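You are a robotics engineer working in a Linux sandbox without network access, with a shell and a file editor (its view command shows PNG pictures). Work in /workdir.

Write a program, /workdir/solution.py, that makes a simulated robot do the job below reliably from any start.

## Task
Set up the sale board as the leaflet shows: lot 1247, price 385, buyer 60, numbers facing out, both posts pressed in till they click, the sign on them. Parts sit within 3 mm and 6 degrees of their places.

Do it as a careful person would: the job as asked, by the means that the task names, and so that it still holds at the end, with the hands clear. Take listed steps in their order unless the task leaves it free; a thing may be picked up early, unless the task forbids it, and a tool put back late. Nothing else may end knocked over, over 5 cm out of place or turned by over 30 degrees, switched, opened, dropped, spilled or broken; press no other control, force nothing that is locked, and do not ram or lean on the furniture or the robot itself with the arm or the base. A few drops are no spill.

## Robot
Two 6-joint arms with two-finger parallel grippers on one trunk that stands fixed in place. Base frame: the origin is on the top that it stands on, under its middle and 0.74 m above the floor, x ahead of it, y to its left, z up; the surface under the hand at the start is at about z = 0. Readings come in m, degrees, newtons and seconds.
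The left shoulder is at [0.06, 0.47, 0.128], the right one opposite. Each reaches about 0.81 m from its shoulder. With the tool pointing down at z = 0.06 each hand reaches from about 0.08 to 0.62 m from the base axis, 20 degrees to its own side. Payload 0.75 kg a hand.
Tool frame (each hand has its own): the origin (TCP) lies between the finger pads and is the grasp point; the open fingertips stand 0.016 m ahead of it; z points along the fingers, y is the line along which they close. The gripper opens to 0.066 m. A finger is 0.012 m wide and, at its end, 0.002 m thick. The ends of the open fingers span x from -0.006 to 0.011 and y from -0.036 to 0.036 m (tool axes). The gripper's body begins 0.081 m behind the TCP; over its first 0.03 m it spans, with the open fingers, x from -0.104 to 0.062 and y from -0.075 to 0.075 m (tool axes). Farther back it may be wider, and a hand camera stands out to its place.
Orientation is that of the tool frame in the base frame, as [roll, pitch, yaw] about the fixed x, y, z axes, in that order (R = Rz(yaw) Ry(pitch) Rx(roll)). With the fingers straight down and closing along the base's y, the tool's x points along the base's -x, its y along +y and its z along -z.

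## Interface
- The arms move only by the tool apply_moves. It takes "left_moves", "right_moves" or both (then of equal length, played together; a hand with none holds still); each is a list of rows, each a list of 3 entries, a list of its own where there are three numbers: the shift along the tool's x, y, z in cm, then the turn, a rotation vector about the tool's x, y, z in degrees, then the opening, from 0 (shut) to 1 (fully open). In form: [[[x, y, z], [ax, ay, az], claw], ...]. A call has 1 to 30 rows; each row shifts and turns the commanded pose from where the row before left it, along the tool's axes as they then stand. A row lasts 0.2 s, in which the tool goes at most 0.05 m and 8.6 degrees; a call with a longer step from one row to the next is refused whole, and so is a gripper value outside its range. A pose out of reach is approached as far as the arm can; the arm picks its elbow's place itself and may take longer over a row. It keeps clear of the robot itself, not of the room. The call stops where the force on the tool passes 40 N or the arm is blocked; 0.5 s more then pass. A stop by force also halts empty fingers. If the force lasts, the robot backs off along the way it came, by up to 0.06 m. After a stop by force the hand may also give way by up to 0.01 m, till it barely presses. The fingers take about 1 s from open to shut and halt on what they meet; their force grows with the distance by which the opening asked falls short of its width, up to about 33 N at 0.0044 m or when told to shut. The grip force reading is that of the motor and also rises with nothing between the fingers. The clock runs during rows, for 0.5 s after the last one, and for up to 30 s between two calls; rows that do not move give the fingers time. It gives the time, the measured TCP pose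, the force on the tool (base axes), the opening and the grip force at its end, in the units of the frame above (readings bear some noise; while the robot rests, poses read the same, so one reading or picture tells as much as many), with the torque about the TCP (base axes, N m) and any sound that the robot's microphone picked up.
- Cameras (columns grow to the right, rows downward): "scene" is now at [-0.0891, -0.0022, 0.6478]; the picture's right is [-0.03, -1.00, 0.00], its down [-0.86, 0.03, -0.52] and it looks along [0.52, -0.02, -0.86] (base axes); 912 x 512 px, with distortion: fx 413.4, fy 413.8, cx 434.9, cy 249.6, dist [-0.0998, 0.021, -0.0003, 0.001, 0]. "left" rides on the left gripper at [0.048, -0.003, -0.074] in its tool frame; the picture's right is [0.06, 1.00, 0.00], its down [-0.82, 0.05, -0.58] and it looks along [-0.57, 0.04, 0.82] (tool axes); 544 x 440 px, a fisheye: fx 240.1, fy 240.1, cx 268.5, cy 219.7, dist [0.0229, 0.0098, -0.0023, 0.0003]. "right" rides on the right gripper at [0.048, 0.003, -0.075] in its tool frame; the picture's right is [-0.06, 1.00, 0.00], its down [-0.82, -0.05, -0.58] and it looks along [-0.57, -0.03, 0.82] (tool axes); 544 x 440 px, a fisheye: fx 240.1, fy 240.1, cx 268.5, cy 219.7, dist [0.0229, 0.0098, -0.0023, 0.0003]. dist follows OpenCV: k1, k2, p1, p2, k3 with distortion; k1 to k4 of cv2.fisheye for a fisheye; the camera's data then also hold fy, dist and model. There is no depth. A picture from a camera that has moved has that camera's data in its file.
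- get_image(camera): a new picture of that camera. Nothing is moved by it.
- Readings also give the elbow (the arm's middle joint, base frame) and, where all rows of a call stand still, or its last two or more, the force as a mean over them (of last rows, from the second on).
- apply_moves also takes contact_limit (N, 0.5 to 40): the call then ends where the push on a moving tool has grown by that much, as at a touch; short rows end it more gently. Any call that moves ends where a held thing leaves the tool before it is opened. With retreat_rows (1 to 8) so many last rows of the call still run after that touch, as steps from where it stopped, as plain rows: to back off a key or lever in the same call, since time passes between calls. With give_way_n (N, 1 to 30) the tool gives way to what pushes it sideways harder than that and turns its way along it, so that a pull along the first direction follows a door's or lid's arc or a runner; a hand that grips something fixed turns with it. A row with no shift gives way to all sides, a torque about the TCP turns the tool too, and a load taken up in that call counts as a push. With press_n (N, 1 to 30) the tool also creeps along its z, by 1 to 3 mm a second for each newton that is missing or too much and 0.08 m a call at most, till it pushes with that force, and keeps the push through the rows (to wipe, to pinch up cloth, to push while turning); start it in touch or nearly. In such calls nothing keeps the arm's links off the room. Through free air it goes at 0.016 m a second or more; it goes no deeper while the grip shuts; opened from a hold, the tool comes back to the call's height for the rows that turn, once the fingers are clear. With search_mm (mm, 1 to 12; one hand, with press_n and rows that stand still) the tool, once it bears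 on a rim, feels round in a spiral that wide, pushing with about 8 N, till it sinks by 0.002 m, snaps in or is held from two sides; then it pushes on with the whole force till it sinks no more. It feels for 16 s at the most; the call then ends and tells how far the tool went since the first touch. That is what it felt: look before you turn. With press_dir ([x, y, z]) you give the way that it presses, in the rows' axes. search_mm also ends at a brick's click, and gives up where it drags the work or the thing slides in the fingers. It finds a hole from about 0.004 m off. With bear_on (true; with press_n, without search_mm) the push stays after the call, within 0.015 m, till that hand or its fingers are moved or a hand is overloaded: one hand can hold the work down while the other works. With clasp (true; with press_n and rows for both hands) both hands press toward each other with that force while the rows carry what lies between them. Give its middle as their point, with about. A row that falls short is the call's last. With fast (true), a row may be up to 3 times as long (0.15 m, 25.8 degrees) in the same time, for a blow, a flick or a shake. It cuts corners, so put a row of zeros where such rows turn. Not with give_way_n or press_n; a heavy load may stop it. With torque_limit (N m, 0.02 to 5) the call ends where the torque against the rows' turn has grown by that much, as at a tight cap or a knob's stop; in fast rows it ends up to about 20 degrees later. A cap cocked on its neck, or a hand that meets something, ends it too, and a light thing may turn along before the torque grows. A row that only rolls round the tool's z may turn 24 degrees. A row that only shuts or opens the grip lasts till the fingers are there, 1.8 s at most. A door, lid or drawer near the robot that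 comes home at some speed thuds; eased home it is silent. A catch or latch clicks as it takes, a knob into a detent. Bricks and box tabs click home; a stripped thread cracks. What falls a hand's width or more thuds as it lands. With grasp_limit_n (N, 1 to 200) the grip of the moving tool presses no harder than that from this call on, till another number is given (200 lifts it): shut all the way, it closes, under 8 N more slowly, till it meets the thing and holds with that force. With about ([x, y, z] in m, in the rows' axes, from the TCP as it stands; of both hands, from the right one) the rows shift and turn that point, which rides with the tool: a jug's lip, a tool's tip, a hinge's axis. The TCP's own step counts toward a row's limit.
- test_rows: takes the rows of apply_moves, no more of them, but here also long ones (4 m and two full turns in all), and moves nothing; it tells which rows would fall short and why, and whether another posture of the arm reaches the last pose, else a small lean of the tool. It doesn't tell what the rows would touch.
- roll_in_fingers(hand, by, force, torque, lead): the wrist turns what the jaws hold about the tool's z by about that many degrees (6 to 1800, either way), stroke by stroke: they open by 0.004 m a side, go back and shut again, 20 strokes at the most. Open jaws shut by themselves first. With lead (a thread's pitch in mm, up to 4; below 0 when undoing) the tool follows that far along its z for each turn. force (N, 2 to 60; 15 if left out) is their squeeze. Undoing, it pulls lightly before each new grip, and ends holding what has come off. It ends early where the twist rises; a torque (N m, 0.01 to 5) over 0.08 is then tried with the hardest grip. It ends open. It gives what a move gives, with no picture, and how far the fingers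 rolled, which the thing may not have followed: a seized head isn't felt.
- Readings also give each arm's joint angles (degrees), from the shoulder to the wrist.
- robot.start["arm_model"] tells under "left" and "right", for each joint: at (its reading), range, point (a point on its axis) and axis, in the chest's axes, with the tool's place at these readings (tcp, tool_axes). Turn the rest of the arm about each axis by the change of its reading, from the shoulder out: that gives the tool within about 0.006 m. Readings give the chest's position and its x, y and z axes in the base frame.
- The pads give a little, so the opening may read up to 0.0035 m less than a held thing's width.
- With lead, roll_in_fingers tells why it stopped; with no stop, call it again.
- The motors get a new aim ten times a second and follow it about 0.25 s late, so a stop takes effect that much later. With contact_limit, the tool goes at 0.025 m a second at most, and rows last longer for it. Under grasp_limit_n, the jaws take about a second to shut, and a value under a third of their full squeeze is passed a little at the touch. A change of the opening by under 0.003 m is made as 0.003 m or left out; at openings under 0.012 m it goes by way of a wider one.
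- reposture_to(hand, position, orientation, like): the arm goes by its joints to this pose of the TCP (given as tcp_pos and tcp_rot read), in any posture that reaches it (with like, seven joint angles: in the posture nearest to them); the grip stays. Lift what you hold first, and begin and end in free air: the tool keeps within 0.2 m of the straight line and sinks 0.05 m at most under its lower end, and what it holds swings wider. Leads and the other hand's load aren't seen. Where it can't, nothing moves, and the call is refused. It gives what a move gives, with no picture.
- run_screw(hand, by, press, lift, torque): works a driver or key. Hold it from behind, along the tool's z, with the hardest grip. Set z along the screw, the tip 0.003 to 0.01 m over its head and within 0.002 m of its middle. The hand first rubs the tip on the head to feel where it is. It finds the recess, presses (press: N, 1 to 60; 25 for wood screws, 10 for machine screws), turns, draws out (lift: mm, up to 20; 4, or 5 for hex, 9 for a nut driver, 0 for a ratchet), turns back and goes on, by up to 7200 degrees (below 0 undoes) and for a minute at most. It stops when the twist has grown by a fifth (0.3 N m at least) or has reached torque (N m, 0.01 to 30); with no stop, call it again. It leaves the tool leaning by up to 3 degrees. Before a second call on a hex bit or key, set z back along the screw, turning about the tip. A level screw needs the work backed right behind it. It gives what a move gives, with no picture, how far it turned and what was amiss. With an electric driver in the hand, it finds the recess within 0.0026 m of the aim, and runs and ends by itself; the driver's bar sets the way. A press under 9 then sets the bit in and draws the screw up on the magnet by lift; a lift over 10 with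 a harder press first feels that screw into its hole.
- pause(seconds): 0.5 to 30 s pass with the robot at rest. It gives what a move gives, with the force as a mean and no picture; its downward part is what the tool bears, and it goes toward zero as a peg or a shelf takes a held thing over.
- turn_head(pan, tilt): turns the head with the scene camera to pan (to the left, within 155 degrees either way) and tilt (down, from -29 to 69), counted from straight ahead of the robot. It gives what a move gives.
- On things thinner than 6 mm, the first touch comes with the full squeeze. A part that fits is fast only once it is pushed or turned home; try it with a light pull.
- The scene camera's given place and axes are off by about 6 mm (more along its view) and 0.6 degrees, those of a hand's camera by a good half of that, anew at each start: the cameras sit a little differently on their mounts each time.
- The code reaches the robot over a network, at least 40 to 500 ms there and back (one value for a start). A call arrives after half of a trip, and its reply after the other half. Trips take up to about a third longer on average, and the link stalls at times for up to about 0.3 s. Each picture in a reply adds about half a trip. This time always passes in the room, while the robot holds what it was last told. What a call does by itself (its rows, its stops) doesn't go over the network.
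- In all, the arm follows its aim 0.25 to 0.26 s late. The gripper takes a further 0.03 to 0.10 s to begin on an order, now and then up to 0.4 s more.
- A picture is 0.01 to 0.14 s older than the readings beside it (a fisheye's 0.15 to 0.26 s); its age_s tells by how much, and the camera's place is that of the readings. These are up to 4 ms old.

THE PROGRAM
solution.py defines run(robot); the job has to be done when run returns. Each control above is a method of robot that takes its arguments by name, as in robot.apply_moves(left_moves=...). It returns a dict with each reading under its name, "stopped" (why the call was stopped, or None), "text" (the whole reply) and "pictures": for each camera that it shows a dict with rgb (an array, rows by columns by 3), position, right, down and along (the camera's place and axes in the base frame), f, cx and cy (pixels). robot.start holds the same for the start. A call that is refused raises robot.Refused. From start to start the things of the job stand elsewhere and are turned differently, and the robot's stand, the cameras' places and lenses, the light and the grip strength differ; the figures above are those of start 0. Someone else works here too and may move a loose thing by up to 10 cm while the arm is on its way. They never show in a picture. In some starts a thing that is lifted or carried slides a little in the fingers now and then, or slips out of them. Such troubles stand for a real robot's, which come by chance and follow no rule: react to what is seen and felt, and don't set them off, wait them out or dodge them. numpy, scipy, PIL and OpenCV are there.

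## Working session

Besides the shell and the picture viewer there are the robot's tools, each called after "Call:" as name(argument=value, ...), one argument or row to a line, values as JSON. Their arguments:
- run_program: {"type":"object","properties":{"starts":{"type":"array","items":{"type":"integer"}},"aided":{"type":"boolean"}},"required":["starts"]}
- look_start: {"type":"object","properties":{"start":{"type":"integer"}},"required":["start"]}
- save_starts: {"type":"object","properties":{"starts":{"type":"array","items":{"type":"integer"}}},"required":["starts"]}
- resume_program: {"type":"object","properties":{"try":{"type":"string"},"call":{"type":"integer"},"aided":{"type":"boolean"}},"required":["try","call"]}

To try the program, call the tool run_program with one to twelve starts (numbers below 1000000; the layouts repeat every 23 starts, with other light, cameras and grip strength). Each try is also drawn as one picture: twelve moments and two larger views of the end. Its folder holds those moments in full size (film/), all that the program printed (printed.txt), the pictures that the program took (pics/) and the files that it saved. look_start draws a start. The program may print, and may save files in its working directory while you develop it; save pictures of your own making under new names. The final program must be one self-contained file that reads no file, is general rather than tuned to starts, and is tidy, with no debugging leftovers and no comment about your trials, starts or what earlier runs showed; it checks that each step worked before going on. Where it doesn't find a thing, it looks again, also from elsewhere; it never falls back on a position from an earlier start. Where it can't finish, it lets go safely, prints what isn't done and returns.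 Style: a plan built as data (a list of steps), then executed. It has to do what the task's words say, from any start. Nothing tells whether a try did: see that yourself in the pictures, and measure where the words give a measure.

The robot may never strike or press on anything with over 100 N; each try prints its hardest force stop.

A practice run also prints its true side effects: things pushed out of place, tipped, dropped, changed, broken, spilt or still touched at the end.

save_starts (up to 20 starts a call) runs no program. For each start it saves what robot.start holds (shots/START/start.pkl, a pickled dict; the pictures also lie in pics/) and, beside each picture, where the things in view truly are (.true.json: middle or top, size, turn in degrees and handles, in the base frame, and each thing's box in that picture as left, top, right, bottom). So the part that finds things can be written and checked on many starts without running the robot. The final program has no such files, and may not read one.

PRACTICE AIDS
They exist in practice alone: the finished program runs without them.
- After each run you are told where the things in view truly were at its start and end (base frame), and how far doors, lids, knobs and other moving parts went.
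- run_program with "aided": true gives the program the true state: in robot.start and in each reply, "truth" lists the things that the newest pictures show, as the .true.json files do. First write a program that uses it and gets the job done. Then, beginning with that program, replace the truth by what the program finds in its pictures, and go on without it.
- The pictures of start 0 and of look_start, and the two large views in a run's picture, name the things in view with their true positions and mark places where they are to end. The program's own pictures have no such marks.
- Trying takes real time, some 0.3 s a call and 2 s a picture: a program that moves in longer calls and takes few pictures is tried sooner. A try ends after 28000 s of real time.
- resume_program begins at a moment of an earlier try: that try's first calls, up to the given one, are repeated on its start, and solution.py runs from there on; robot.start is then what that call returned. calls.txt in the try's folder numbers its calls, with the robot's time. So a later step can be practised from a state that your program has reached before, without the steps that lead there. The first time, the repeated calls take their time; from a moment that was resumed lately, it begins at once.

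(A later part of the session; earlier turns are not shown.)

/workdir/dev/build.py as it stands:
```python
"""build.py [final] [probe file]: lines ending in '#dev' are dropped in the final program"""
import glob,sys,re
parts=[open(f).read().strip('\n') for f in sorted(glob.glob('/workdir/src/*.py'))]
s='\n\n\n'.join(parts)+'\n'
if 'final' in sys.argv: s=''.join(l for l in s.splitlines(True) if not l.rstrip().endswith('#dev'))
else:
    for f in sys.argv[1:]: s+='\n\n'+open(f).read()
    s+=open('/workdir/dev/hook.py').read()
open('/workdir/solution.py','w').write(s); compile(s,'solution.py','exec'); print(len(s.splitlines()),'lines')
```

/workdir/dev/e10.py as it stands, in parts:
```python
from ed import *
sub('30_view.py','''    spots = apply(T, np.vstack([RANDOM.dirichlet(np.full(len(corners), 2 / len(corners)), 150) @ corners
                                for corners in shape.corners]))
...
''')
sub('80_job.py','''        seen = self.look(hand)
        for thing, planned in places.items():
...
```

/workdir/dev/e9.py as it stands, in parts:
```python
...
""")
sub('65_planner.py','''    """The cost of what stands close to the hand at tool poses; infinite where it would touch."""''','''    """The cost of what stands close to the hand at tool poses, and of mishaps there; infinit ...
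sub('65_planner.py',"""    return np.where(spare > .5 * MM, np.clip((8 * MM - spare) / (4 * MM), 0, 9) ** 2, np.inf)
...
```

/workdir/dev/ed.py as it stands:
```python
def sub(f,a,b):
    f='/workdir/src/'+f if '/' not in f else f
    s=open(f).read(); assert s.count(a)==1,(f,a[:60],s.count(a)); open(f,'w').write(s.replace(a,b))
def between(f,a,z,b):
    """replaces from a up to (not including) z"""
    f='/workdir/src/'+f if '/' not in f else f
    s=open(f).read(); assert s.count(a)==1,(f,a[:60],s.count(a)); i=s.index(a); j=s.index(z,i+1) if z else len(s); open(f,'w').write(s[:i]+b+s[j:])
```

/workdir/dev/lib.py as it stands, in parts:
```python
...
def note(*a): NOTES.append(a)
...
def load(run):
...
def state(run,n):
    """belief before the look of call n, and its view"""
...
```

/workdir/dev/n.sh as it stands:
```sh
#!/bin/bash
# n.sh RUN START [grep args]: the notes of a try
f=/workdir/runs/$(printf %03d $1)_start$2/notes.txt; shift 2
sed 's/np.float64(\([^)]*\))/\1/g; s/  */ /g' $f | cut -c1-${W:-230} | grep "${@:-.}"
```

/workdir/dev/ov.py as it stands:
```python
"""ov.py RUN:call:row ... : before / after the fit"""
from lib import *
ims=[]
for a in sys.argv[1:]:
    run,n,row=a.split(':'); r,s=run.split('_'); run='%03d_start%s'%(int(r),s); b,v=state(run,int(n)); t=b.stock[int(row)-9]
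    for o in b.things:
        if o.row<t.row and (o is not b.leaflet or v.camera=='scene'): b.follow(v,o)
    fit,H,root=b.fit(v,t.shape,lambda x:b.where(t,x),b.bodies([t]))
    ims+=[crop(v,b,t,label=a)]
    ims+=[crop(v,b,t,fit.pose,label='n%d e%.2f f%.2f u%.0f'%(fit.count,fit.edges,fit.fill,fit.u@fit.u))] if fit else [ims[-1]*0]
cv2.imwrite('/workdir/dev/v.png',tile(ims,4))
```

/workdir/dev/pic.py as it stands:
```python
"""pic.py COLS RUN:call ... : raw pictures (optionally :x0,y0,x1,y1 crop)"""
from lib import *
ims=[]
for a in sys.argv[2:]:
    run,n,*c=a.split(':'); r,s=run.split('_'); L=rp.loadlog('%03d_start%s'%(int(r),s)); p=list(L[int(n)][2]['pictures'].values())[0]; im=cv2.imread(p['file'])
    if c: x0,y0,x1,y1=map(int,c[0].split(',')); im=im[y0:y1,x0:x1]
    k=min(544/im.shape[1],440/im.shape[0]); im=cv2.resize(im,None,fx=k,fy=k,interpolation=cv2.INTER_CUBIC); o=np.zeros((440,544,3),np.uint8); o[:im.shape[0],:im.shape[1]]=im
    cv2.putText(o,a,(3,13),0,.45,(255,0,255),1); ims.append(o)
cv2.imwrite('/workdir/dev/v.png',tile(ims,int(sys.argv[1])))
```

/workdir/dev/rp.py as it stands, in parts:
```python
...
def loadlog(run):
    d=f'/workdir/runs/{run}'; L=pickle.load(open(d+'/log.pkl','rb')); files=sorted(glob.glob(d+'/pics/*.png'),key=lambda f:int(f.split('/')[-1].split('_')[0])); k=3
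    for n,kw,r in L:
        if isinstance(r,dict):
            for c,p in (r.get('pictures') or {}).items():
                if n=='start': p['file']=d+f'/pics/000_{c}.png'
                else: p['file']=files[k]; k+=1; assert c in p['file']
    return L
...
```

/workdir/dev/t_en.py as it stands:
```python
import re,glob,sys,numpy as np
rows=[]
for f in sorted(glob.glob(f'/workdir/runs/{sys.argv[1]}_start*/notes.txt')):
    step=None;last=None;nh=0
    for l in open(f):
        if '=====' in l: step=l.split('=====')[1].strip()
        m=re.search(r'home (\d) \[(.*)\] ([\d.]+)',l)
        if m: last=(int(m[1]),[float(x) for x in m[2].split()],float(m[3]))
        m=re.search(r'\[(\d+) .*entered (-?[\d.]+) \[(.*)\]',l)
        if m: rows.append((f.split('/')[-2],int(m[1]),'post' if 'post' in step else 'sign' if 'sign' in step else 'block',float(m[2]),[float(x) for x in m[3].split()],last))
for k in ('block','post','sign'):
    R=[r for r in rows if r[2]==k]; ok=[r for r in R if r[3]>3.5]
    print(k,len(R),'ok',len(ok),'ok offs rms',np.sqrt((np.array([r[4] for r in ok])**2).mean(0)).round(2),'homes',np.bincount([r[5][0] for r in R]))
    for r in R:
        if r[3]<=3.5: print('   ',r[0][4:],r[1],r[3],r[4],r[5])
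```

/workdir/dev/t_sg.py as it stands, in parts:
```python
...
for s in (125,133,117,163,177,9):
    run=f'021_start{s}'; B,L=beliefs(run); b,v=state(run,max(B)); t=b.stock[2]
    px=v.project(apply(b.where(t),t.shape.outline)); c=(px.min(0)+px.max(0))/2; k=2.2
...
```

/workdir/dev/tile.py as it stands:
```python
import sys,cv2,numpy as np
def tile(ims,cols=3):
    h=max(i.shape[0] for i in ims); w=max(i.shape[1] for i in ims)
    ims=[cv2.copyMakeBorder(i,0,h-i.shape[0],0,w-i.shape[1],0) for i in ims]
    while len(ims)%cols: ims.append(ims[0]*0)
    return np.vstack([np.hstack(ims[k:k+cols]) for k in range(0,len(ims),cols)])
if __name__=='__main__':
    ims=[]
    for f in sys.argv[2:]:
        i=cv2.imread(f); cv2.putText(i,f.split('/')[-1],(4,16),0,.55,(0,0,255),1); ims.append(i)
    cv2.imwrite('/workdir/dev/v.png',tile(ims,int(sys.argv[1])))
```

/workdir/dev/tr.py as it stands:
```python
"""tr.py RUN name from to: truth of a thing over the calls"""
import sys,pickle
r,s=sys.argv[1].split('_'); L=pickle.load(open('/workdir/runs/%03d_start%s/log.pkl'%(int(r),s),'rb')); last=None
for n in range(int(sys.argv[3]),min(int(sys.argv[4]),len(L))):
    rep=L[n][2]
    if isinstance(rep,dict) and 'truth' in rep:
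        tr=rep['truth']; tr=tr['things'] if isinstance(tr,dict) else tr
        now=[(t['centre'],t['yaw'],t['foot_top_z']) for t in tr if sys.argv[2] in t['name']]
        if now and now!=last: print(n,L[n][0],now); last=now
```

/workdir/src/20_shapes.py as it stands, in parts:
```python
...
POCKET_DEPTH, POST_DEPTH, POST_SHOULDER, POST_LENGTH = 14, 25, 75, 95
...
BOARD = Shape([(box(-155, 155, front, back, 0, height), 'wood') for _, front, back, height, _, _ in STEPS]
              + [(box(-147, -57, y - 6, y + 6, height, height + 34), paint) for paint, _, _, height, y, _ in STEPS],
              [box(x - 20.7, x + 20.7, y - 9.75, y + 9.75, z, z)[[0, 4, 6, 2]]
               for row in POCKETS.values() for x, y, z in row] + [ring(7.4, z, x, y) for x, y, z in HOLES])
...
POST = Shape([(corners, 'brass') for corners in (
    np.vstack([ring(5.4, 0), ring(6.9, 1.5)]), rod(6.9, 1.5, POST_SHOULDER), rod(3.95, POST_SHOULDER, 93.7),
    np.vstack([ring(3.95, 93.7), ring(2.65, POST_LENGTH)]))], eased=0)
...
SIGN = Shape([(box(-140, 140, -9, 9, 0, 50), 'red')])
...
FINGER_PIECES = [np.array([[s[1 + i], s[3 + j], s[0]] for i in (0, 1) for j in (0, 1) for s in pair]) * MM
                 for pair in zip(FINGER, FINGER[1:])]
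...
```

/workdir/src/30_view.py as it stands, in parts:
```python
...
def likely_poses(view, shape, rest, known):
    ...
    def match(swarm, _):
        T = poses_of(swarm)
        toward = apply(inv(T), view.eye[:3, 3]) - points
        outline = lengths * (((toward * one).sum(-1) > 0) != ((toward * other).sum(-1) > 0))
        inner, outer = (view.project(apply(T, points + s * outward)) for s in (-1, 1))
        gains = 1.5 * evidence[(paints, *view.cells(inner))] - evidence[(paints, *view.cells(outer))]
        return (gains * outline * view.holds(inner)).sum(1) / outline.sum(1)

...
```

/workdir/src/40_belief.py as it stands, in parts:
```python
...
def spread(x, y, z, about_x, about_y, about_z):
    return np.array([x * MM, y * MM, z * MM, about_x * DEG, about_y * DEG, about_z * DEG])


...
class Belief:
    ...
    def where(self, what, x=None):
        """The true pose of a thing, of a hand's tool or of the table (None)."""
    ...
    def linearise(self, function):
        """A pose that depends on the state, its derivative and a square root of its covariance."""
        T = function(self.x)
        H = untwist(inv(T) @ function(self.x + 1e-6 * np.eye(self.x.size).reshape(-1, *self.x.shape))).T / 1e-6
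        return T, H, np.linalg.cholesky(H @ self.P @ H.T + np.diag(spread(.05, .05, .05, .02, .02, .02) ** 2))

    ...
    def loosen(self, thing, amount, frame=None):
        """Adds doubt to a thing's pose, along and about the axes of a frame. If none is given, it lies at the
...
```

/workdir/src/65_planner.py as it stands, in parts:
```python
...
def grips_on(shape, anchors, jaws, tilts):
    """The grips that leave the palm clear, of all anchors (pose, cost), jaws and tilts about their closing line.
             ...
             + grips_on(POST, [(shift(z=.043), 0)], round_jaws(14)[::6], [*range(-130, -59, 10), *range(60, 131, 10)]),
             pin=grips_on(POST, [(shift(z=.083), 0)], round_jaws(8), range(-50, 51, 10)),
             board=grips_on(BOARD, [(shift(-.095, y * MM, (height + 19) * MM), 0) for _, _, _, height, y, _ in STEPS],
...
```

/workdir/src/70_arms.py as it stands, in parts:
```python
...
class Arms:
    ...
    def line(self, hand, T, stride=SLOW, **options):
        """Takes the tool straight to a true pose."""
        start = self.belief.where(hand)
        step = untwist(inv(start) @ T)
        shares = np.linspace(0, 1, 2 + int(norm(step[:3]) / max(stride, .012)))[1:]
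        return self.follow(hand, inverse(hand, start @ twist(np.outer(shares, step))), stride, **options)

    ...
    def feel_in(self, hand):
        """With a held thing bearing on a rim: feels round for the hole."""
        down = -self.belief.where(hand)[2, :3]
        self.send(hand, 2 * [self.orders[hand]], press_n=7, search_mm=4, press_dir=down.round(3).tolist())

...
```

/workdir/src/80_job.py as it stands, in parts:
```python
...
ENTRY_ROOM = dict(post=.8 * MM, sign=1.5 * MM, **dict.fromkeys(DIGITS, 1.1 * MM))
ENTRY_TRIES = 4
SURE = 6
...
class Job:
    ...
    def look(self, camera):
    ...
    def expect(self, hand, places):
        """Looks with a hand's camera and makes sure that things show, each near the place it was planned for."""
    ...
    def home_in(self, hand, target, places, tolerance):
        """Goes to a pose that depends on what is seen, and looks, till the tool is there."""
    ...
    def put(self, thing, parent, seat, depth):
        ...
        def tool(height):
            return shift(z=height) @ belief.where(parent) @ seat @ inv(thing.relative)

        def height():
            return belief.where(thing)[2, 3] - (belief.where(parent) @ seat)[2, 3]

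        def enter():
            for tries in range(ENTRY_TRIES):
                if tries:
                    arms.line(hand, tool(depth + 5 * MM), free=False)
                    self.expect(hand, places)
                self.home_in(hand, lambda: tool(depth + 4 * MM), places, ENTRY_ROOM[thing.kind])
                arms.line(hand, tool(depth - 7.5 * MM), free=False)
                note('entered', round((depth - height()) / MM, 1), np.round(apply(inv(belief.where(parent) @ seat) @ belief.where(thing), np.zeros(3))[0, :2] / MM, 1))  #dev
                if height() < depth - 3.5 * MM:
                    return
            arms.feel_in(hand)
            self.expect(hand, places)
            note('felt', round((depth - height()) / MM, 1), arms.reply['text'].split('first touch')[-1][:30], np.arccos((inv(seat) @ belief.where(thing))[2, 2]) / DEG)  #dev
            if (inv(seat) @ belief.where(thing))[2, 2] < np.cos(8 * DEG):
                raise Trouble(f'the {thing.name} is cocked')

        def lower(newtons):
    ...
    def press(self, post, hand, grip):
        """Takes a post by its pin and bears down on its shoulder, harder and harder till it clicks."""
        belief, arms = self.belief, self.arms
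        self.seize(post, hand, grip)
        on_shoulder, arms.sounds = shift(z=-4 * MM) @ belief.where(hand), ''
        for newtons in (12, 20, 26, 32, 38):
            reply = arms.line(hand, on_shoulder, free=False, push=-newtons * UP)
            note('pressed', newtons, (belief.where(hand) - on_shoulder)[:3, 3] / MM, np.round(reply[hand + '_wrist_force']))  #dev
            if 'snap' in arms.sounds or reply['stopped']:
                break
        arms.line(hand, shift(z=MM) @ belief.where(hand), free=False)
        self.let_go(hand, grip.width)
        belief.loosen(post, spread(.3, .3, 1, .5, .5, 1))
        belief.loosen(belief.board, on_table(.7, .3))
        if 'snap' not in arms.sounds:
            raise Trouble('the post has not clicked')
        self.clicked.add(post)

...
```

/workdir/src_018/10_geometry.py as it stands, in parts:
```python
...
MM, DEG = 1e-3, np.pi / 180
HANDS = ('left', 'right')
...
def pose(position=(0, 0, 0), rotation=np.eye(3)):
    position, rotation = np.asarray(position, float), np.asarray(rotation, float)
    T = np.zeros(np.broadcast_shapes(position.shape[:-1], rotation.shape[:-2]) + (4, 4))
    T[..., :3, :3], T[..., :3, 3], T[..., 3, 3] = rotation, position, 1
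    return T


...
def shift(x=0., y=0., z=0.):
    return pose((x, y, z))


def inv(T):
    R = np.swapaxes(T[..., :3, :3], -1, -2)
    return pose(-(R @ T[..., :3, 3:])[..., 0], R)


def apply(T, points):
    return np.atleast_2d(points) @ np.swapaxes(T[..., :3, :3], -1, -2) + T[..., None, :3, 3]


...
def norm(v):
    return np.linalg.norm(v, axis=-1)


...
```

```bash
cd /workdir/dev; cat > t_se.py <<'E'
"""t_se.py RUN: believed minus true offset of the sign relative to the board, in the sign's axes, at every look from the first time the sign is held"""
from lib import *
for run in sorted(glob.glob(f'/workdir/runs/{sys.argv[1]}')):
    run=run.split('/')[-1]; L=rp.loadlog(run); S=pickle.load(open(f'/workdir/runs/{run}/snaps.pkl','rb')); tr={}; k=0; on=False; out=[]
    first=next((s[0] for s in S for t in s[4] if t[0]=='sign' and t[4] in HANDS),None)
    if first is None: continue
    for n,cam,x,hands,things in S:
        while k<=n:
            r=L[k][2]; k+=1
            if isinstance(r,dict):
                for t in r.get('truth',()): tr[t['name']]=t
        d={t[0]:t for t in things}
        if n<first-10 or 'sign' not in d or 'board' not in d: continue
        T=d['sign'][2]; mid=apply(T,SIGN.middle)[0]; Bm=apply(d['board'][2],BOARD.middle)[0]
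        e=((mid-tr['red sign']['centre'])-(Bm-tr['stepped board']['centre']))@T[:3,:3]/MM
        out.append('%d%s%s(%.0f %.0f %.0f)'%(n,cam[0],'*' if d['sign'][4] in HANDS else '',*e))
    print(run,' '.join(out[:int(sys.argv[2])]))
E
python t_se.py '021_start*' 18
```

```text
021_start104 435s(-1 -1 0) 437l(-1 -1 0) 439l(-1 -1 0) 443l*(-0 -2 1) 445l*(0 -1 1) 447l*(1 -1 0) 452l(-1 -0 -0) 454s(-1 -0 -0)
021_start117 491l(2 1 -0) 493s(2 1 -0) 495l(2 1 -0) 497l(2 1 -0) 501l*(-2 1 1) 503l*(-1 -1 1) 506l*(-1 0 1) 511l(-1 -0 0) 514s(-1 -0 0)
021_start125 391s(0 -0 -0) 393l(0 -0 -0) 395l(0 -0 -0) 399l*(0 -0 1) 401l*(1 -1 1) 405l*(0 -1 0) 410l(1 0 -0) 413s(0 0 0)
021_start133 387s(-3 -3 -0) 389l(-3 -3 -0) 391l(-3 -2 -1) 395l*(-1 -1 -1) 397l*(-1 0 1) 402l*(-0 1 1) 405l*(-0 -0 -0) 410l(-1 0 0) 412s(-1 0 0)
021_start14 407s(-0 1 -0) 409l(-0 0 -0) 411l(-0 0 -0) 415l*(1 1 1) 417l*(1 1 -0) 421l(1 1 0) 423s(0 1 0) 425r(0 1 0) 427r(0 1 0) 432r(-0 -0 0) 435s(0 -0 0) 437r(0 -0 0) 439r(0 -0 0) 442r(0 -0 0) 446r*(1 1 -0) 448r*(2 -0 -0) 450r*(2 -0 0) 455r(0 0 -0)
021_start148 490s(-0 1 -0) 492l(-0 1 -0) 494l(-0 1 -0) 498l*(0 0 0) 500l*(-1 1 1) 502l*(-1 1 1) 507l(-0 1 -0) 509s(-0 1 -0)
021_start156 497l(2 2 -1) 499l(2 2 -1) 501l(2 2 -1) 503l(2 2 -1) 507l*(1 1 0) 509l*(0 0 1) 514l*(-0 0 -1) 519l*(-0 -1 -0) 524l*(1 -0 -1) 529l*(0 0 -1) 534l(1 0 0) 536s(0 0 -0)
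021_start163 441l(-1 -0 -0) 443s(-1 -1 -0) 445l(-1 -1 -0) 447l(-1 -1 -0) 451l*(-0 0 0) 453l*(-0 1 1) 456l*(-1 1 0) 461l(-1 1 -0) 464s(-1 1 -0)
021_start177 389s(-0 1 0) 391l(-0 1 0) 394l(-0 1 0) 398l*(-1 1 0) 400l*(-1 1 0) 403l*(-0 0 1) 408l(-1 1 -0) 410s(-1 1 0)
021_start19 354r(-1 -2 -0) 356s(-0 -2 -0) 358l(-0 -2 -0) 360l(-0 -2 -0) 364l*(-1 -0 1) 366l*(-1 -1 1) 370l(-2 -0 -0) 372s(-1 -0 -0) 374r(-1 -0 -0) 376r(-1 -0 -0) 380r*(1 1 1) 382r*(1 1 1) 384r*(1 1 1) 387r*(1 1 0) 390r*(1 0 0) 395r(0 0 0) 398s(-0 0 0)
021_start5 429l(-1 0 -0) 434l(-1 0 -0) 439l*(3 0 1) 441l*(3 -1 -0) 445l(2 -1 0) 447s(1 -1 0) 450r(1 -1 0) 452r(1 -1 0) 457r*(5 -0 2) 459r*(5 0 2) 461r*(6 0 2) 463r*(6 0 1) 466r*(6 0 1) 469r*(5 0 1) 472r*(6 -0 2) 475r*(5 0 1) 480s*(6 -0 0) 482r*(5 0 0)
021_start9 549s(0 1 -0) 551l(0 1 -0) 553l(0 1 -0) 557l*(-1 0 0) 559l*(-2 -0 1) 564l*(-1 0 0) 567l*(-1 -0 1) 572l(-1 -1 0) 574s(-0 -1 0)
```

```bash
cd /workdir/dev; W=200 ./n.sh 21 5 | awk -F'[][ ]' '$2>=449 && $2<=463'; python ov.py 21_5:452:11 21_5:457:11 21_5:463:11 21_5:480:11 && python ih.py 2>&1 | head -5; head -c 1500 ih.py
```

```text
[450 t=774.9] home 0 [ 2.29 -0.71 0.94] 2.5
[450 t=774.9] home 0 [ 0.32 15.24 -43.22] 20.07
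[452 t=776.9] home 1 [0.34 0.63 1.13] 0.91
[453 t=778.5] shut sign 17.6 for 18.0
[454 t=780.4] plan 0.7 [(0, 'r', 96, 0.5), (1, 'r', 96, 0.7)]
[459 t=797.3] home 0 [-0.69 -0.54 4.98] 1.84
[459 t=797.3] home 0 [-0.69 -0.54 -9.02] 3.01
[461 t=799.1] home 1 [ 0.56 -1.42 1.84] 1.72
[463 t=800.7] home 2 [-0.27 -0.2 -0.39] 0.66
Traceback (most recent call last):
  File "/workdir/dev/ih.py", line 3, in <module>
    r,s=sys.argv[1].split('_'); run='%03d_start%s'%(int(r),s); row,a,z=map(int,sys.argv[2:5]); first=None
        ~~~~~~~~^^^
IndexError: list index out of range
"""ih.py RUN row from to: the thing's pose relative to the hand over the looks"""
from lib import *
r,s=sys.argv[1].split('_'); run='%03d_start%s'%(int(r),s); row,a,z=map(int,sys.argv[2:5]); first=None
for n,cam,x,hands,things in pickle.load(open(f'/workdir/runs/{run}/snaps.pkl','rb')):
    if a<=n<=z:
        for kind,rw,T,seen,parent in things:
            if rw==row:
                tilt=T[:2,2]/DEG
                if parent in HANDS:
                    R=pose(-PAD)@inv(hands[parent])@T
                    if first is None: first=R
                    print(n,cam,seen,'in hand',untwist(R@inv(first))*np.repeat([1000,1/DEG],3),'tilt',tilt)
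                else: print(n,cam,seen,parent,T[:3,3]/MM,'tilt',tilt)
```

View /workdir/dev/v.png

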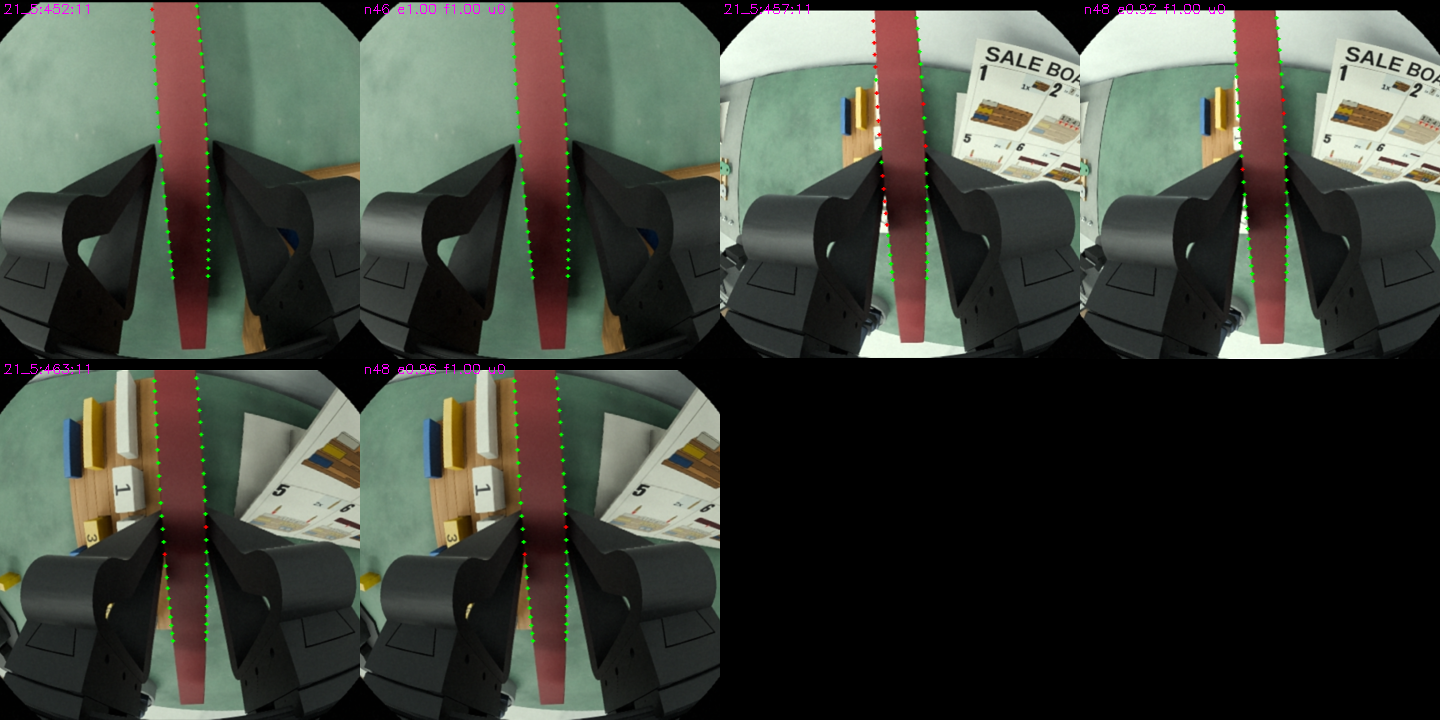

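```bash
cd /workdir/dev; python ih.py 21_5 11 450 490
```

```text
450 right True None [220.03 117.59   0.  ] tilt [-0. -0.]
452 right True None [220.03 117.59  -0.01] tilt [-0. -0.]
457 right True in hand [-0.  0.  0.  0.  0.  0.] tilt [ -8.29 -10.85]
459 right True in hand [-0.27 -0.01  0.57 -0.12  0.01 -0.03] tilt [0.07 0.41]
461 right True in hand [-0.32 -0.01  0.66 -0.12  0.02 -0.03] tilt [0.36 0.11]
463 right True in hand [-0.35 -0.    0.71 -0.11  0.03 -0.03] tilt [ 0.01 -0.27]
466 right True in hand [-0.37  0.    0.72 -0.09 -0.08 -0.03] tilt [0.18 0.31]
469 right True in hand [-0.38  0.    0.73 -0.08 -0.21 -0.04] tilt [ 0.28 -0.22]
472 right True in hand [-0.4   0.    0.75 -0.09 -0.25 -0.03] tilt [0.37 0.15]
475 right True in hand [-0.33 -0.09 -0.08 -0.13 -3.57 -0.25] tilt [ 0.4 -0.6]
480 scene False in hand [-0.34 -0.09 -0.08 -0.13 -3.56 -0.25] tilt [-23.44  -0.25]
482 right True in hand [-0.38 -0.09 -0.01 -0.01 -3.29 -0.02] tilt [ -8.17 -11.27]
484 right True in hand [-0.42 -0.1   0.06 -0.06 -3.31 -0.04] tilt [0.12 0.24]
487 right True in hand [-0.46 -0.1   0.1  -0.07 -3.4  -0.05] tilt [0.2  0.27]
490 right True in hand [-0.47 -0.1   0.12 -0.05 -3.59 -0.05] tilt [ 0.57 -0.14]
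```

```bash
cd /workdir/dev; cat > t_sd.py <<'E'
from lib import *
for s,n in ((5,450),(5,452),(5,457),(5,463),(14,448),(9,559),(117,503)):
    b,v=state(f'021_start{s}',n); t=b.stock[2]
    T,H,root=b.linearise(lambda x: inv(b.where(b.board,x))@b.where(t,x)); print(s,n,np.sqrt(np.diag(root@root.T))*np.repeat([1000,1/DEG],3))
E
python t_sd.py; W=150 ./n.sh 21 156 | awk -F'[][ ]' '$2>=345 && $2<=400' | grep -v "home [0-9]"; W=150 ./n.sh 21 177 -B8 -A6 "turned in"
```

```text
5 450 [0.31 0.29 0.37 0.16 0.15 0.14]
5 452 [0.31 0.28 0.36 0.16 0.15 0.12]
5 457 [1.61 1.46 2.84 1.28 1.29 0.74]
5 463 [1.14 0.97 1.13 1.09 1.1  0.18]
14 448 [1.58 1.36 2.91 1.51 1.33 0.38]
9 559 [1.58 1.4  2.88 1.51 1.55 0.38]
117 503 [1.61 1.35 2.92 1.5  1.59 0.38]
[347 t=577.7] shut blue 17.2 for 18.0
[348 t=579.6] plan 2.0 [(0, 'r', 480, 0.1), (1, 'r', 480, 2.0)]
[361 t=600.0] entered 1.2 [ 1.9 -1. ]
[368 t=607.2] entered 1.5 [ 1.5 -0.8]
[371 t=611.1] entered 1.6 [1.1 0.4]
[374 t=615.0] entered 1.7 [ 1.4 -0.3]
[375 t=628.6] apply_moves {'stopped': 'stopped in row 2 (right hand): it sank and bears again, or is held from two sides; the commanded pose is now th
[376 t=628.6] miss right blue 23 0.3 [(87, 0.34, 0.97, 0), (88, 0.52, 0.97, 0)]
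[376 t=628.6] miss right blue 23 14.999999999999998 [(87, 0.34, 0.97, 0), (84, 0.85, 0.97, 2)]
[376 t=628.6] felt 5.1 : [-0.0004, -0.0049, -0.0058]
[377 t=631.3] TROUBLE the blue block is cocked
[380 t=638.9] ===== the 0 of the buyer
[380 t=638.9] plan 10.7 [(0, 'r', 480, 0.0), (4, 'r', 480, 1.2), (4, 'r', 20, 1.1), (1, 'r', 20, 4.9)]
[380 t=638.9] plan 5.7 [(0, 'r', 480, 0.0), (102, 'r', 480, 0.4), (102, 'r', 7, 0.1), (1, 'r', 7, 1.8)]
[385 t=646.9] lowered to -0.0 1.5 [-2. 1. 9.]
[388 t=650.5] put blue [ 0.81 -1.32 -0.06 0.01 0.03 0.32] (75, 1.0)
[390 t=654.1] ===== the 0 of the buyer
[390 t=654.1] plan 1.7 [(0, 'r', 7, 0.0), (1, 'r', 7, 1.7)]
[395 t=664.3] shut blue 17.2 for 18.0
[396 t=665.9] plan 1.5 [(0, 'r', 480, 0.0), (1, 'r', 480, 1.5)]
[12 t=31.2] plan 1.2 [(0, 'l', 23, 0.2), (1, 'l', 23, 1.0)]
[14 t=36.4] home 0 [ 7.54 0.61 -0.5 ] 7.66
[17 t=39.1] home 1 [-1.34 -0.06 0.84] 1.43
[17 t=39.1] home 0 [ -9.45 -0.89 -45.44] 16.66
[19 t=41.4] home 1 [ 0.47 -0.57 0.99] 1.04
[20 t=42.8] shut white 16.8 for 18.0
[21 t=44.4] plan 1.4 [(0, 'l', 480, 0.1), (1, 'l', 480, 1.4)]
[23 t=47.7] miss left white 17 0.3 [(89, 0.16, 0.91, 2), (75, 0.82, 0.95, 3)]
[25 t=51.6] TROUBLE the white block has turned in the fingers
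[27 t=57.9] ===== the 1 of the lot
[27 t=57.9] plan 5.3 [(0, 'l', 480, 0.0), (6, 'l', 480, 0.6), (6, 'r', 6, 0.6), (1, 'r', 6, 0.7)]
[27 t=57.9] plan 5.3 [(0, 'l', 480, 0.0), (92, 'l', 480, 0.5), (92, 'r', 8, 0.6), (1, 'r', 8, 0.7)]
[29 t=64.3] home 0 [2.66 0.29 5.36] 3.39
[29 t=64.3] home 0 [ 2.66 0.29 -27.64] 8.83
[31 t=66.5] home 1 [0.74 0.17 0.54] 1.05
```

```bash
cd /workdir/dev; W=200 ./n.sh 21 117 | awk -F'[][ ]' '$2>=477 && $2<=493' | grep -v home | head -14; python pic.py 1 21_117:479
```

```text
[479 t=797.8] ===== the sign
[479 t=797.8] plan 24.8 [(0, 'l', 1, 3.3), (1196, 'l', 1, 4.1), (1196, 'r', 90, 6.0), (1, 'r', 90, 4.5)]
[479 t=797.8] plan 0.1 [(0, 'l', 45, 0.0), (15, 'l', 45, 0.1)]
[479 t=797.8] plan 0.3 [(0, 'l', 45, 0.0), (1, 'l', 45, 0.3)]
[479 t=797.8] drags 24.764928334534666 [(5, 0, 103.8), (19, 0, 7.4)]
[485 t=821.4] shut board 11.8 for 12.0
[491 t=834.6] dragged 18 17 [-16.91 -2.01 0.07 -0.04 0.02 2.77]
[493 t=841.0] ===== the sign
[493 t=841.0] plan 0.3 [(0, 'l', 45, 0.0), (1, 'l', 45, 0.3)]
```

View /workdir/dev/v.png

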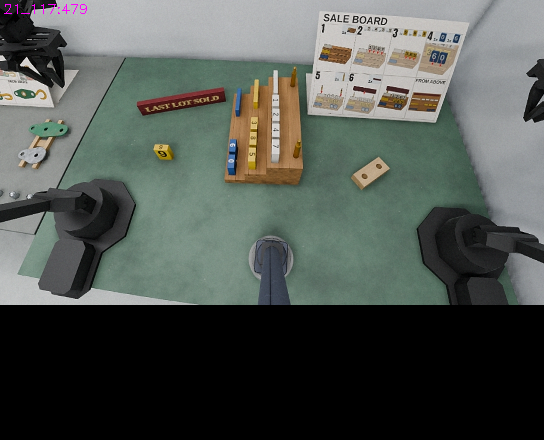

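```bash
cd /workdir/dev; W=200 ./n.sh 21 14 | awk -F'[][ ]' '$2>=423 && $2<=437' | grep -v "home\|plan"; python tr.py 21_14 "red sign" 410 446; cat > t_sl.py <<'E'
from lib import *
for run in ('018_start2','018_start8','021_start14'):
    L=rp.loadlog(run); n=int([l for l in open(f'/workdir/runs/{run}/notes.txt') if 'lost sign' in l][0][1:].split()[0])
    for k in range(n-1,n+1):
        name,kw,r=L[k]; print(run,k,name,len(list(kw.values())[0]),r['t'],r['stopped'],r.get('heard'),[(r[h+'_gripper_width'],r[h+'_grasp_force'],r[h+'_tcp_pos'][2]) for h in HANDS if h+'_moves' in kw])
E
python t_sl.py
```

```text
[423 t=723.7] ===== the sign
[428 t=734.2] shut sign 17.8 for 18.0
[429 t=736.5] apply_moves {'stopped': 'stopped in row 6 (right hand): the held thing left the tool; the commanded pose is now the measured one'}
[429 t=736.5] lost sign 11
[429 t=736.5] TROUBLE the sign has slipped from the fingers
[432 t=739.7] found right sign 11 [0.23 0.14 0. ] [0. 0. 1.] 1.0 1.0
[435 t=749.7] ===== the sign
410 apply_moves [([0.458, 0.309, 0.025], -33.0, [0.0, 0.05])]
413 apply_moves [([0.456, 0.31, 0.06], -33.0, [0.034, 0.086])]
414 apply_moves [([0.232, 0.135, 0.063], -98.0, [0.037, 0.088])]
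415 get_image [([0.232, 0.135, 0.062], -98.0, [0.037, 0.088])]
416 apply_moves [([0.234, 0.136, 0.029], -99.0, [0.003, 0.054])]
418 apply_moves [([0.234, 0.136, 0.025], -99.0, [0.0, 0.05])]
428 apply_moves [([0.234, 0.136, 0.025], -98.0, [0.0, 0.05])]
429 apply_moves [([0.233, 0.134, 0.025], -99.0, [0.0, 0.05])]
444 apply_moves [([0.233, 0.133, 0.057], -99.0, [0.03, 0.083])]
445 apply_moves [([0.301, 0.051, 0.21], -136.0, [0.179, 0.241])]
018_start2 499 apply_moves 1 993.8 None None [(0.0175, 32.9, 0.0379)]
018_start2 500 apply_moves 6 996.2 stopped in row 6 (left hand): the held thing left the tool; the commanded pose is now the measured one None [(0.0, 23.4, 0.0748)]
018_start8 526 apply_moves 1 960.6 None None [(0.0178, 29.9, 0.0367)]
018_start8 527 apply_moves 6 963.1 stopped in row 6 (left hand): the held thing left the tool; the commanded pose is now the measured one None [(0.0, 23.7, 0.0751)]
021_start14 428 apply_moves 1 734.2 None None [(0.0178, 21.3, 0.0354)]
021_start14 429 apply_moves 6 736.5 stopped in row 6 (right hand): the held thing left the tool; the commanded pose is now the measured one None [(0.0, 16.7, 0.0737)]
```

```bash
cd /workdir/dev; cat > t_mv.py <<'E'
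"""t_mv.py RUNGLOB: things that moved by over 6 mm between two replies while on the table and with no hand within 9 cm"""
from lib import *
for run in sorted(glob.glob(f'/workdir/runs/{sys.argv[1]}')):
    run=run.split('/')[-1]
    try: L=rp.loadlog(run)
    except Exception as e: continue
    last={}; out=[]; hands=None
    for n,(name,kw,r) in enumerate(L):
        if not isinstance(r,dict): continue
        before=hands
        if 'left_tcp_pos' in r: hands=np.array([r[h+'_tcp_pos'] for h in HANDS])
        for t in r.get('truth',()):
            k=t['name']
            if k=='brass post': continue
            if k in last and t['foot_top_z'][0]<.002 and last[k]['foot_top_z'][0]<.002:
                d=norm(np.array(t['centre'])-last[k]['centre'])
                if d>.006: out.append('%d:%s %.0fmm %d° (hand %.0f)'%(n,k,d/MM,(t['yaw']-last[k]['yaw']+180)%360-180,min(norm(hands-t['centre']).min(),norm(before-t['centre']).min())/MM))
            last[k]=t
    if out: print(run,'; '.join(out)[:260])
E
python t_mv.py '01[89]_start*'; python t_mv.py '021_start*'
```

```text
018_start4 98:stepped board 120mm -21° (hand 48); 99:stepped board 41mm -5° (hand 65); 227:stepped board 119mm 2° (hand 67)
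018_start9 143:stepped board 137mm 9° (hand 92)
019_start12 388:stepped board 11mm -4° (hand 176); 394:stepped board 11mm -3° (hand 175)
019_start15 31:stepped board 41mm 0° (hand 182)
019_start19 208:dome nut 60mm -17° (hand 296); 209:dome nut 60mm 17° (hand 239); 209:dome nut 60mm -17° (hand 296); 210:dome nut 60mm 17° (hand 235); 210:dome nut 60mm -17° (hand 293); 211:dome nut 60mm 17° (hand 235); 211:dome nut 60mm -17° (hand 293); 212:dome nut 60mm 
019_start20 16:dome nut 60mm -17° (hand 310); 17:dome nut 60mm 17° (hand 253); 17:dome nut 60mm -17° (hand 310); 18:dome nut 60mm 17° (hand 245); 18:dome nut 60mm -17° (hand 304); 19:dome nut 60mm 17° (hand 245); 19:dome nut 60mm -17° (hand 304); 20:dome nut 60mm 17° (han
019_start4 110:stepped board 104mm -13° (hand 31); 111:stepped board 72mm -7° (hand 42); 193:stepped board 58mm -10° (hand 54)
021_start117 486:stepped board 100mm 27° (hand 100); 487:stepped board 21mm 5° (hand 102)
021_start133 137:figure three block 7mm 1° (hand 26)
021_start156 158:figure three block 7mm 0° (hand 26)
021_start163 437:stepped board 117mm 16° (hand 122)
021_start19 201:dome nut 60mm -17° (hand 316); 202:dome nut 60mm 17° (hand 258); 202:dome nut 60mm -17° (hand 316); 203:dome nut 60mm 17° (hand 234); 203:dome nut 60mm -17° (hand 293); 204:dome nut 60mm 17° (hand 234); 204:dome nut 60mm -17° (hand 293); 205:dome nut 60mm 
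021_start9 153:stepped board 133mm 5° (hand 79); 309:dome nut 60mm -17° (hand 368); 310:dome nut 60mm 17° (hand 309); 310:dome nut 60mm -17° (hand 367); 311:dome nut 60mm 17° (hand 309); 311:dome nut 60mm -17° (hand 367); 312:dome nut 60mm 17° (hand 308); 312:dome nut 60
```

```bash
cd /workdir/dev; cat > e11.py <<'E'
from ed import *
sub('30_view.py','.sum(1) / outline.sum(1)','.sum(1) / (outline.sum(1) + 1e-9)')
sub('65_planner.py','pin=grips_on(POST, [(shift(z=.083), 0)]','pin=grips_on(POST, [(shift(z=.0855), 0)]')
sub('80_job.py','on_shoulder, arms.sounds = shift(z=-4 * MM) @ belief.where(hand), \'\'',
 '''over_shoulder = apply(inv(belief.where(post)) @ belief.where(hand), FINGER_PIECES[0])[:, 2].min() - POST_SHOULDER * MM
        on_shoulder, arms.sounds = shift(z=-over_shoulder) @ belief.where(hand), \'\'''')
between('80_job.py','''        def enter():''','''            arms.feel_in(hand)''','''        def enter():
            drift = np.zeros(3)
            for tries in range(ENTRY_TRIES):
                if tries:
                    drift += np.clip(.6 * (belief.where(hand) - tool(depth))[:3, 3], -MM, MM) * (1, 1, 0)
                    arms.line(hand, pose(-drift) @ tool(depth + 5 * MM), free=False)
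                    self.expect(hand, places)
                if thing.kind == 'sign':
                    belief.loosen(thing, spread(3, 0, 0, 0, 0, 0), belief.where(thing))
                    self.look('scene')
                self.home_in(hand, lambda: pose(-drift) @ tool(depth + 4 * MM), places, ENTRY_ROOM[thing.kind])
                arms.line(hand, pose(-drift) @ tool(depth - 7.5 * MM), free=False)
                note('entered', round((depth - height()) / MM, 1), np.round(apply(inv(belief.where(parent) @ seat) @ belief.where(thing), np.zeros(3))[0, :2] / MM, 1))  #dev
                if height() < depth - 3.5 * MM:
                    return
''')
E
python e11.py; grep -n "pressed" /workdir/runs/021_start1*/notes.txt | cut -c20-130 | head -30; python t_en.py 021 | grep "^    " | cut -c1-50 | head -42
```

```text
tart104/notes.txt:253:[377 t=757.9] pressed 12 [-0.19 -0.18  0.44] [ 3. -7. 21.]
tart104/notes.txt:286:[429 t=861.8] pressed 12 [-0.52  0.51  3.7 ] [10. -9. 15.]
tart104/notes.txt:288:[430 t=864.3] pressed 20 [-0.61  0.23  2.85] [-9.  8. 23.]
tart117/notes.txt:257:[435 t=720.3] pressed 12 [-0.48 -0.89  3.84] [ 6.  6. 12.]
tart117/notes.txt:259:[436 t=722.9] pressed 20 [-0.01  0.31  2.12] [-5. -5. 23.]
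tart117/notes.txt:281:[473 t=785.5] pressed 12 [0.98 1.1  1.74] [ 1. -0. 18.]
tart125/notes.txt:227:[319 t=582.8] pressed 12 [-0.11 -0.22  2.38] [ 2.  2. 21.]
tart125/notes.txt:262:[386 t=680.6] pressed 12 [-0.2  -0.2  -0.19] [ 3. -3. 20.]
tart133/notes.txt:241:[348 t=604.1] pressed 12 [-0.72  0.27  3.57] [ 7. -6. 12.]
tart133/notes.txt:243:[349 t=606.5] pressed 20 [ 0.69 -0.13 -1.12] [ 1. -1. 24.]
tart133/notes.txt:264:[382 t=662.1] pressed 12 [-0.49  0.72  0.7 ] [-2. -2. 17.]
tart14/notes.txt:250:[367 t=624.0] pressed 12 [-0.12 -0.5   2.38] [-0. -0. 20.]
tart14/notes.txt:272:[402 t=684.2] pressed 12 [-0.12 -0.    1.1 ] [-1. -1. 20.]
tart148/notes.txt:256:[427 t=809.3] pressed 12 [-0.56  0.47  1.02] [ 2.  2. 20.]
tart148/notes.txt:287:[485 t=908.5] pressed 12 [0.12 0.52 1.13] [ 4. -6. 22.]
tart156/notes.txt:294:[454 t=757.6] pressed 12 [-0.37  0.24  3.68] [ 7. -6. 12.]
tart156/notes.txt:296:[455 t=759.6] pressed 20 [0.14 0.06 0.02] [-0.  1. 28.]
tart156/notes.txt:316:[490 t=823.2] pressed 12 [0.02 0.   2.35] [-2. -3. 16.]
tart163/notes.txt:254:[385 t=765.3] pressed 12 [1.32 1.04 2.64] [ 5.  6. 21.]
tart163/notes.txt:278:[421 t=828.2] pressed 12 [-0.01 -0.62 -3.78] [ 4.  7. 20.]
tart177/notes.txt:246:[383 t=650.4] pressed 12 [ 0.18 -0.53  0.58] [ 3. -5. 23.]
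    start117 80 0.7 [-1.2, -0.2] (4, [0.17, 1.5, 1
    start117 161 2.1 [-0.0, 0.7] (4, [-0.7, 0.69, 
    start117 169 1.6 [0.1, 0.8] (1, [-0.46, 0.74, 
    start117 181 1.3 [-0.4, 0.8] (2, [-0.9, 0.81, 
    start117 207 2.2 [0.2, 0.1] (1, [-0.79, 0.48, 
    start117 223 1.1 [-0.7, 2.2] (3, [-0.32, 1.04,
    start117 359 1.0 [-0.1, 3.7] (3, [-0.9, 0.44, 
    start125 146 1.9 [-0.1, -0.5] (2, [-0.64, -0.3
    start125 149 1.9 [0.1, -0.2] (0, [-0.67, -0.23
    start125 152 2.2 [-0.2, 0.1] (0, [0.06, -0.18,
    start125 155 2.2 [-0.3, 0.3] (0, [-0.08, -0.29
    start14 320 1.0 [-2.3, 1.6] (2, [0.05, 0.81, -
    start148 103 2.1 [0.1, 0.4] (2, [-0.44, -0.66,
    start148 117 1.7 [-0.4, 0.3] (3, [-0.62, -0.9,
    start148 139 0.4 [-0.8, -2.4] (4, [0.46, -2.38
    start148 155 1.6 [0.1, -0.4] (4, [-0.6, -0.98,
    start148 232 1.8 [0.4, 0.2] (2, [-0.42, -0.95,
    start148 243 2.3 [0.3, 0.3] (3, [-0.8, -0.77, 
    start148 318 1.1 [-2.5, 0.1] (1, [-0.19, -0.96
    start148 321 2.3 [-0.4, 0.6] (0, [-0.69, -0.34
    start148 329 2.0 [-0.8, 0.2] (2, [-0.15, -0.89
    start148 339 1.9 [-0.6, 0.4] (3, [-0.1, -1.36,
    start156 31 1.8 [-0.2, 1.1] (2, [-0.76, -0.69,
    start156 37 2.2 [0.2, -0.3] (1, [0.33, -0.93, 
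    start156 227 1.2 [1.0, -0.4] (3, [-0.51, -0.65
    start156 361 1.2 [1.9, -1.0] (3, [-0.18, -0.41
    start156 368 1.5 [1.5, -0.8] (1, [-0.23, -0.87
    start156 371 1.6 [1.1, 0.4] (0, [-0.67, -0.62,
    start156 374 1.7 [1.4, -0.3] (0, [0.42, -0.88,
    start163 50 1.1 [1.5, -0.4] (2, [-0.66, -0.01,
    start163 166 2.4 [0.4, -0.2] (2, [-0.6, 0.76, 
    start163 169 2.0 [0.9, -0.7] (0, [-0.15, 0.56,
    start163 172 2.0 [1.2, -0.6] (0, [-0.32, 0.96,
    start163 175 1.2 [0.8, -1.8] (0, [-0.32, 0.88,
    start177 131 1.9 [-1.3, -0.2] (1, [0.03, -0.34
    start19 89 1.4 [0.3, 0.9] (3, [-1.69, 0.15, 0.
    start5 81 3.5 [1.0, 0.3] (1, [0.07, 0.42, -0.7
    start9 247 1.8 [1.6, 0.3] (4, [1.56, -0.52, 0.
    start9 342 2.4 [-1.8, -0.9] (1, [-0.11, -0.92,
    start9 345 3.3 [-1.4, -0.7] (0, [0.44, -0.67, 
    start125 350 0.5 [2.7, -0.2] (3, [-0.51, 0.59,
    start125 367 1.3 [0.9, 0.7] (3, [-0.13, -0.89,
```

```bash
cd /workdir/dev; cat > e12.py <<'E'
from ed import *
between('80_job.py','''        def enter():''','''            arms.feel_in(hand)''','''        def enter():
            aside = np.zeros(3)
            for tries in range(ENTRY_TRIES):
                if tries:
                    arms.line(hand, pose(aside) @ tool(depth + 5 * MM), free=False)
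                    self.expect(hand, places)
                if thing.kind == 'sign':
                    belief.loosen(thing, spread(3, 0, 0, 0, 0, 0), belief.where(thing))
                    self.look('scene')
                self.home_in(hand, lambda: pose(aside) @ tool(depth + 4 * MM), places, ENTRY_ROOM[thing.kind])
                arms.line(hand, pose(aside) @ tool(depth - 7.5 * MM), free=False)
                note('entered', round((depth - height()) / MM, 1), np.round(apply(inv(belief.where(parent) @ seat) @ belief.where(thing), np.zeros(3))[0, :2] / MM, 1))  #dev
                if height() < depth - 3.5 * MM:
                    return
                drift = (belief.where(thing) - belief.where(parent) @ seat)[:3, 3] * (1, 1, 0)
                aside -= np.clip(.6 * drift, -MM, MM)
                if tries and norm(drift) < MM:
                    break
''')
sub('80_job.py','ENTRY_TRIES = 4','ENTRY_TRIES = 5')
E
python e12.py; grep -n "def enter" -A30 ../src/80_job.py | head -40
```

```text
254:        def enter():
255-            aside = np.zeros(3)
256-            for tries in range(ENTRY_TRIES):
257-                if tries:
258-                    arms.line(hand, pose(aside) @ tool(depth + 5 * MM), free=False)
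259-                    self.expect(hand, places)
260-                if thing.kind == 'sign':
261-                    belief.loosen(thing, spread(3, 0, 0, 0, 0, 0), belief.where(thing))
262-                    self.look('scene')
263-                self.home_in(hand, lambda: pose(aside) @ tool(depth + 4 * MM), places, ENTRY_ROOM[thing.kind])
264-                arms.line(hand, pose(aside) @ tool(depth - 7.5 * MM), free=False)
265-                note('entered', round((depth - height()) / MM, 1), np.round(apply(inv(belief.where(parent) @ seat) @ belief.where(thing), np.zeros(3))[0, :2] / MM, 1))  #dev
266-                if height() < depth - 3.5 * MM:
267-                    return
268-                drift = (belief.where(thing) - belief.where(parent) @ seat)[:3, 3] * (1, 1, 0)
269-                aside -= np.clip(.6 * drift, -MM, MM)
270-                if tries and norm(drift) < MM:
271-                    break
272-            arms.feel_in(hand)
273-            self.expect(hand, places)
274-            note('felt', round((depth - height()) / MM, 1), arms.reply['text'].split('first touch')[-1][:30], np.arccos((inv(seat) @ belief.where(thing))[2, 2]) / DEG)  #dev
275-            if (inv(seat) @ belief.where(thing))[2, 2] < np.cos(8 * DEG):
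276-                raise Trouble(f'the {thing.name} is cocked')
277-
278-        def lower(newtons):
279-            arms.line(hand, shift(z=-height()) @ belief.where(hand), free=False, push=-newtons * UP)
280-            note('lowered to', round(height() / MM, 1), newtons, np.round(arms.reply[hand + '_wrist_force']))  #dev
281-
282-        self.aim = hand, tool(0)
283-        for short in (.12, 0)[parent is None:]:
284-            arms.travel(hand, inverse(hand, tool(LIFT[2, 3])), short=short)
```

```bash
cd /workdir; python dev/build.py
```

```text
2020 lines
```

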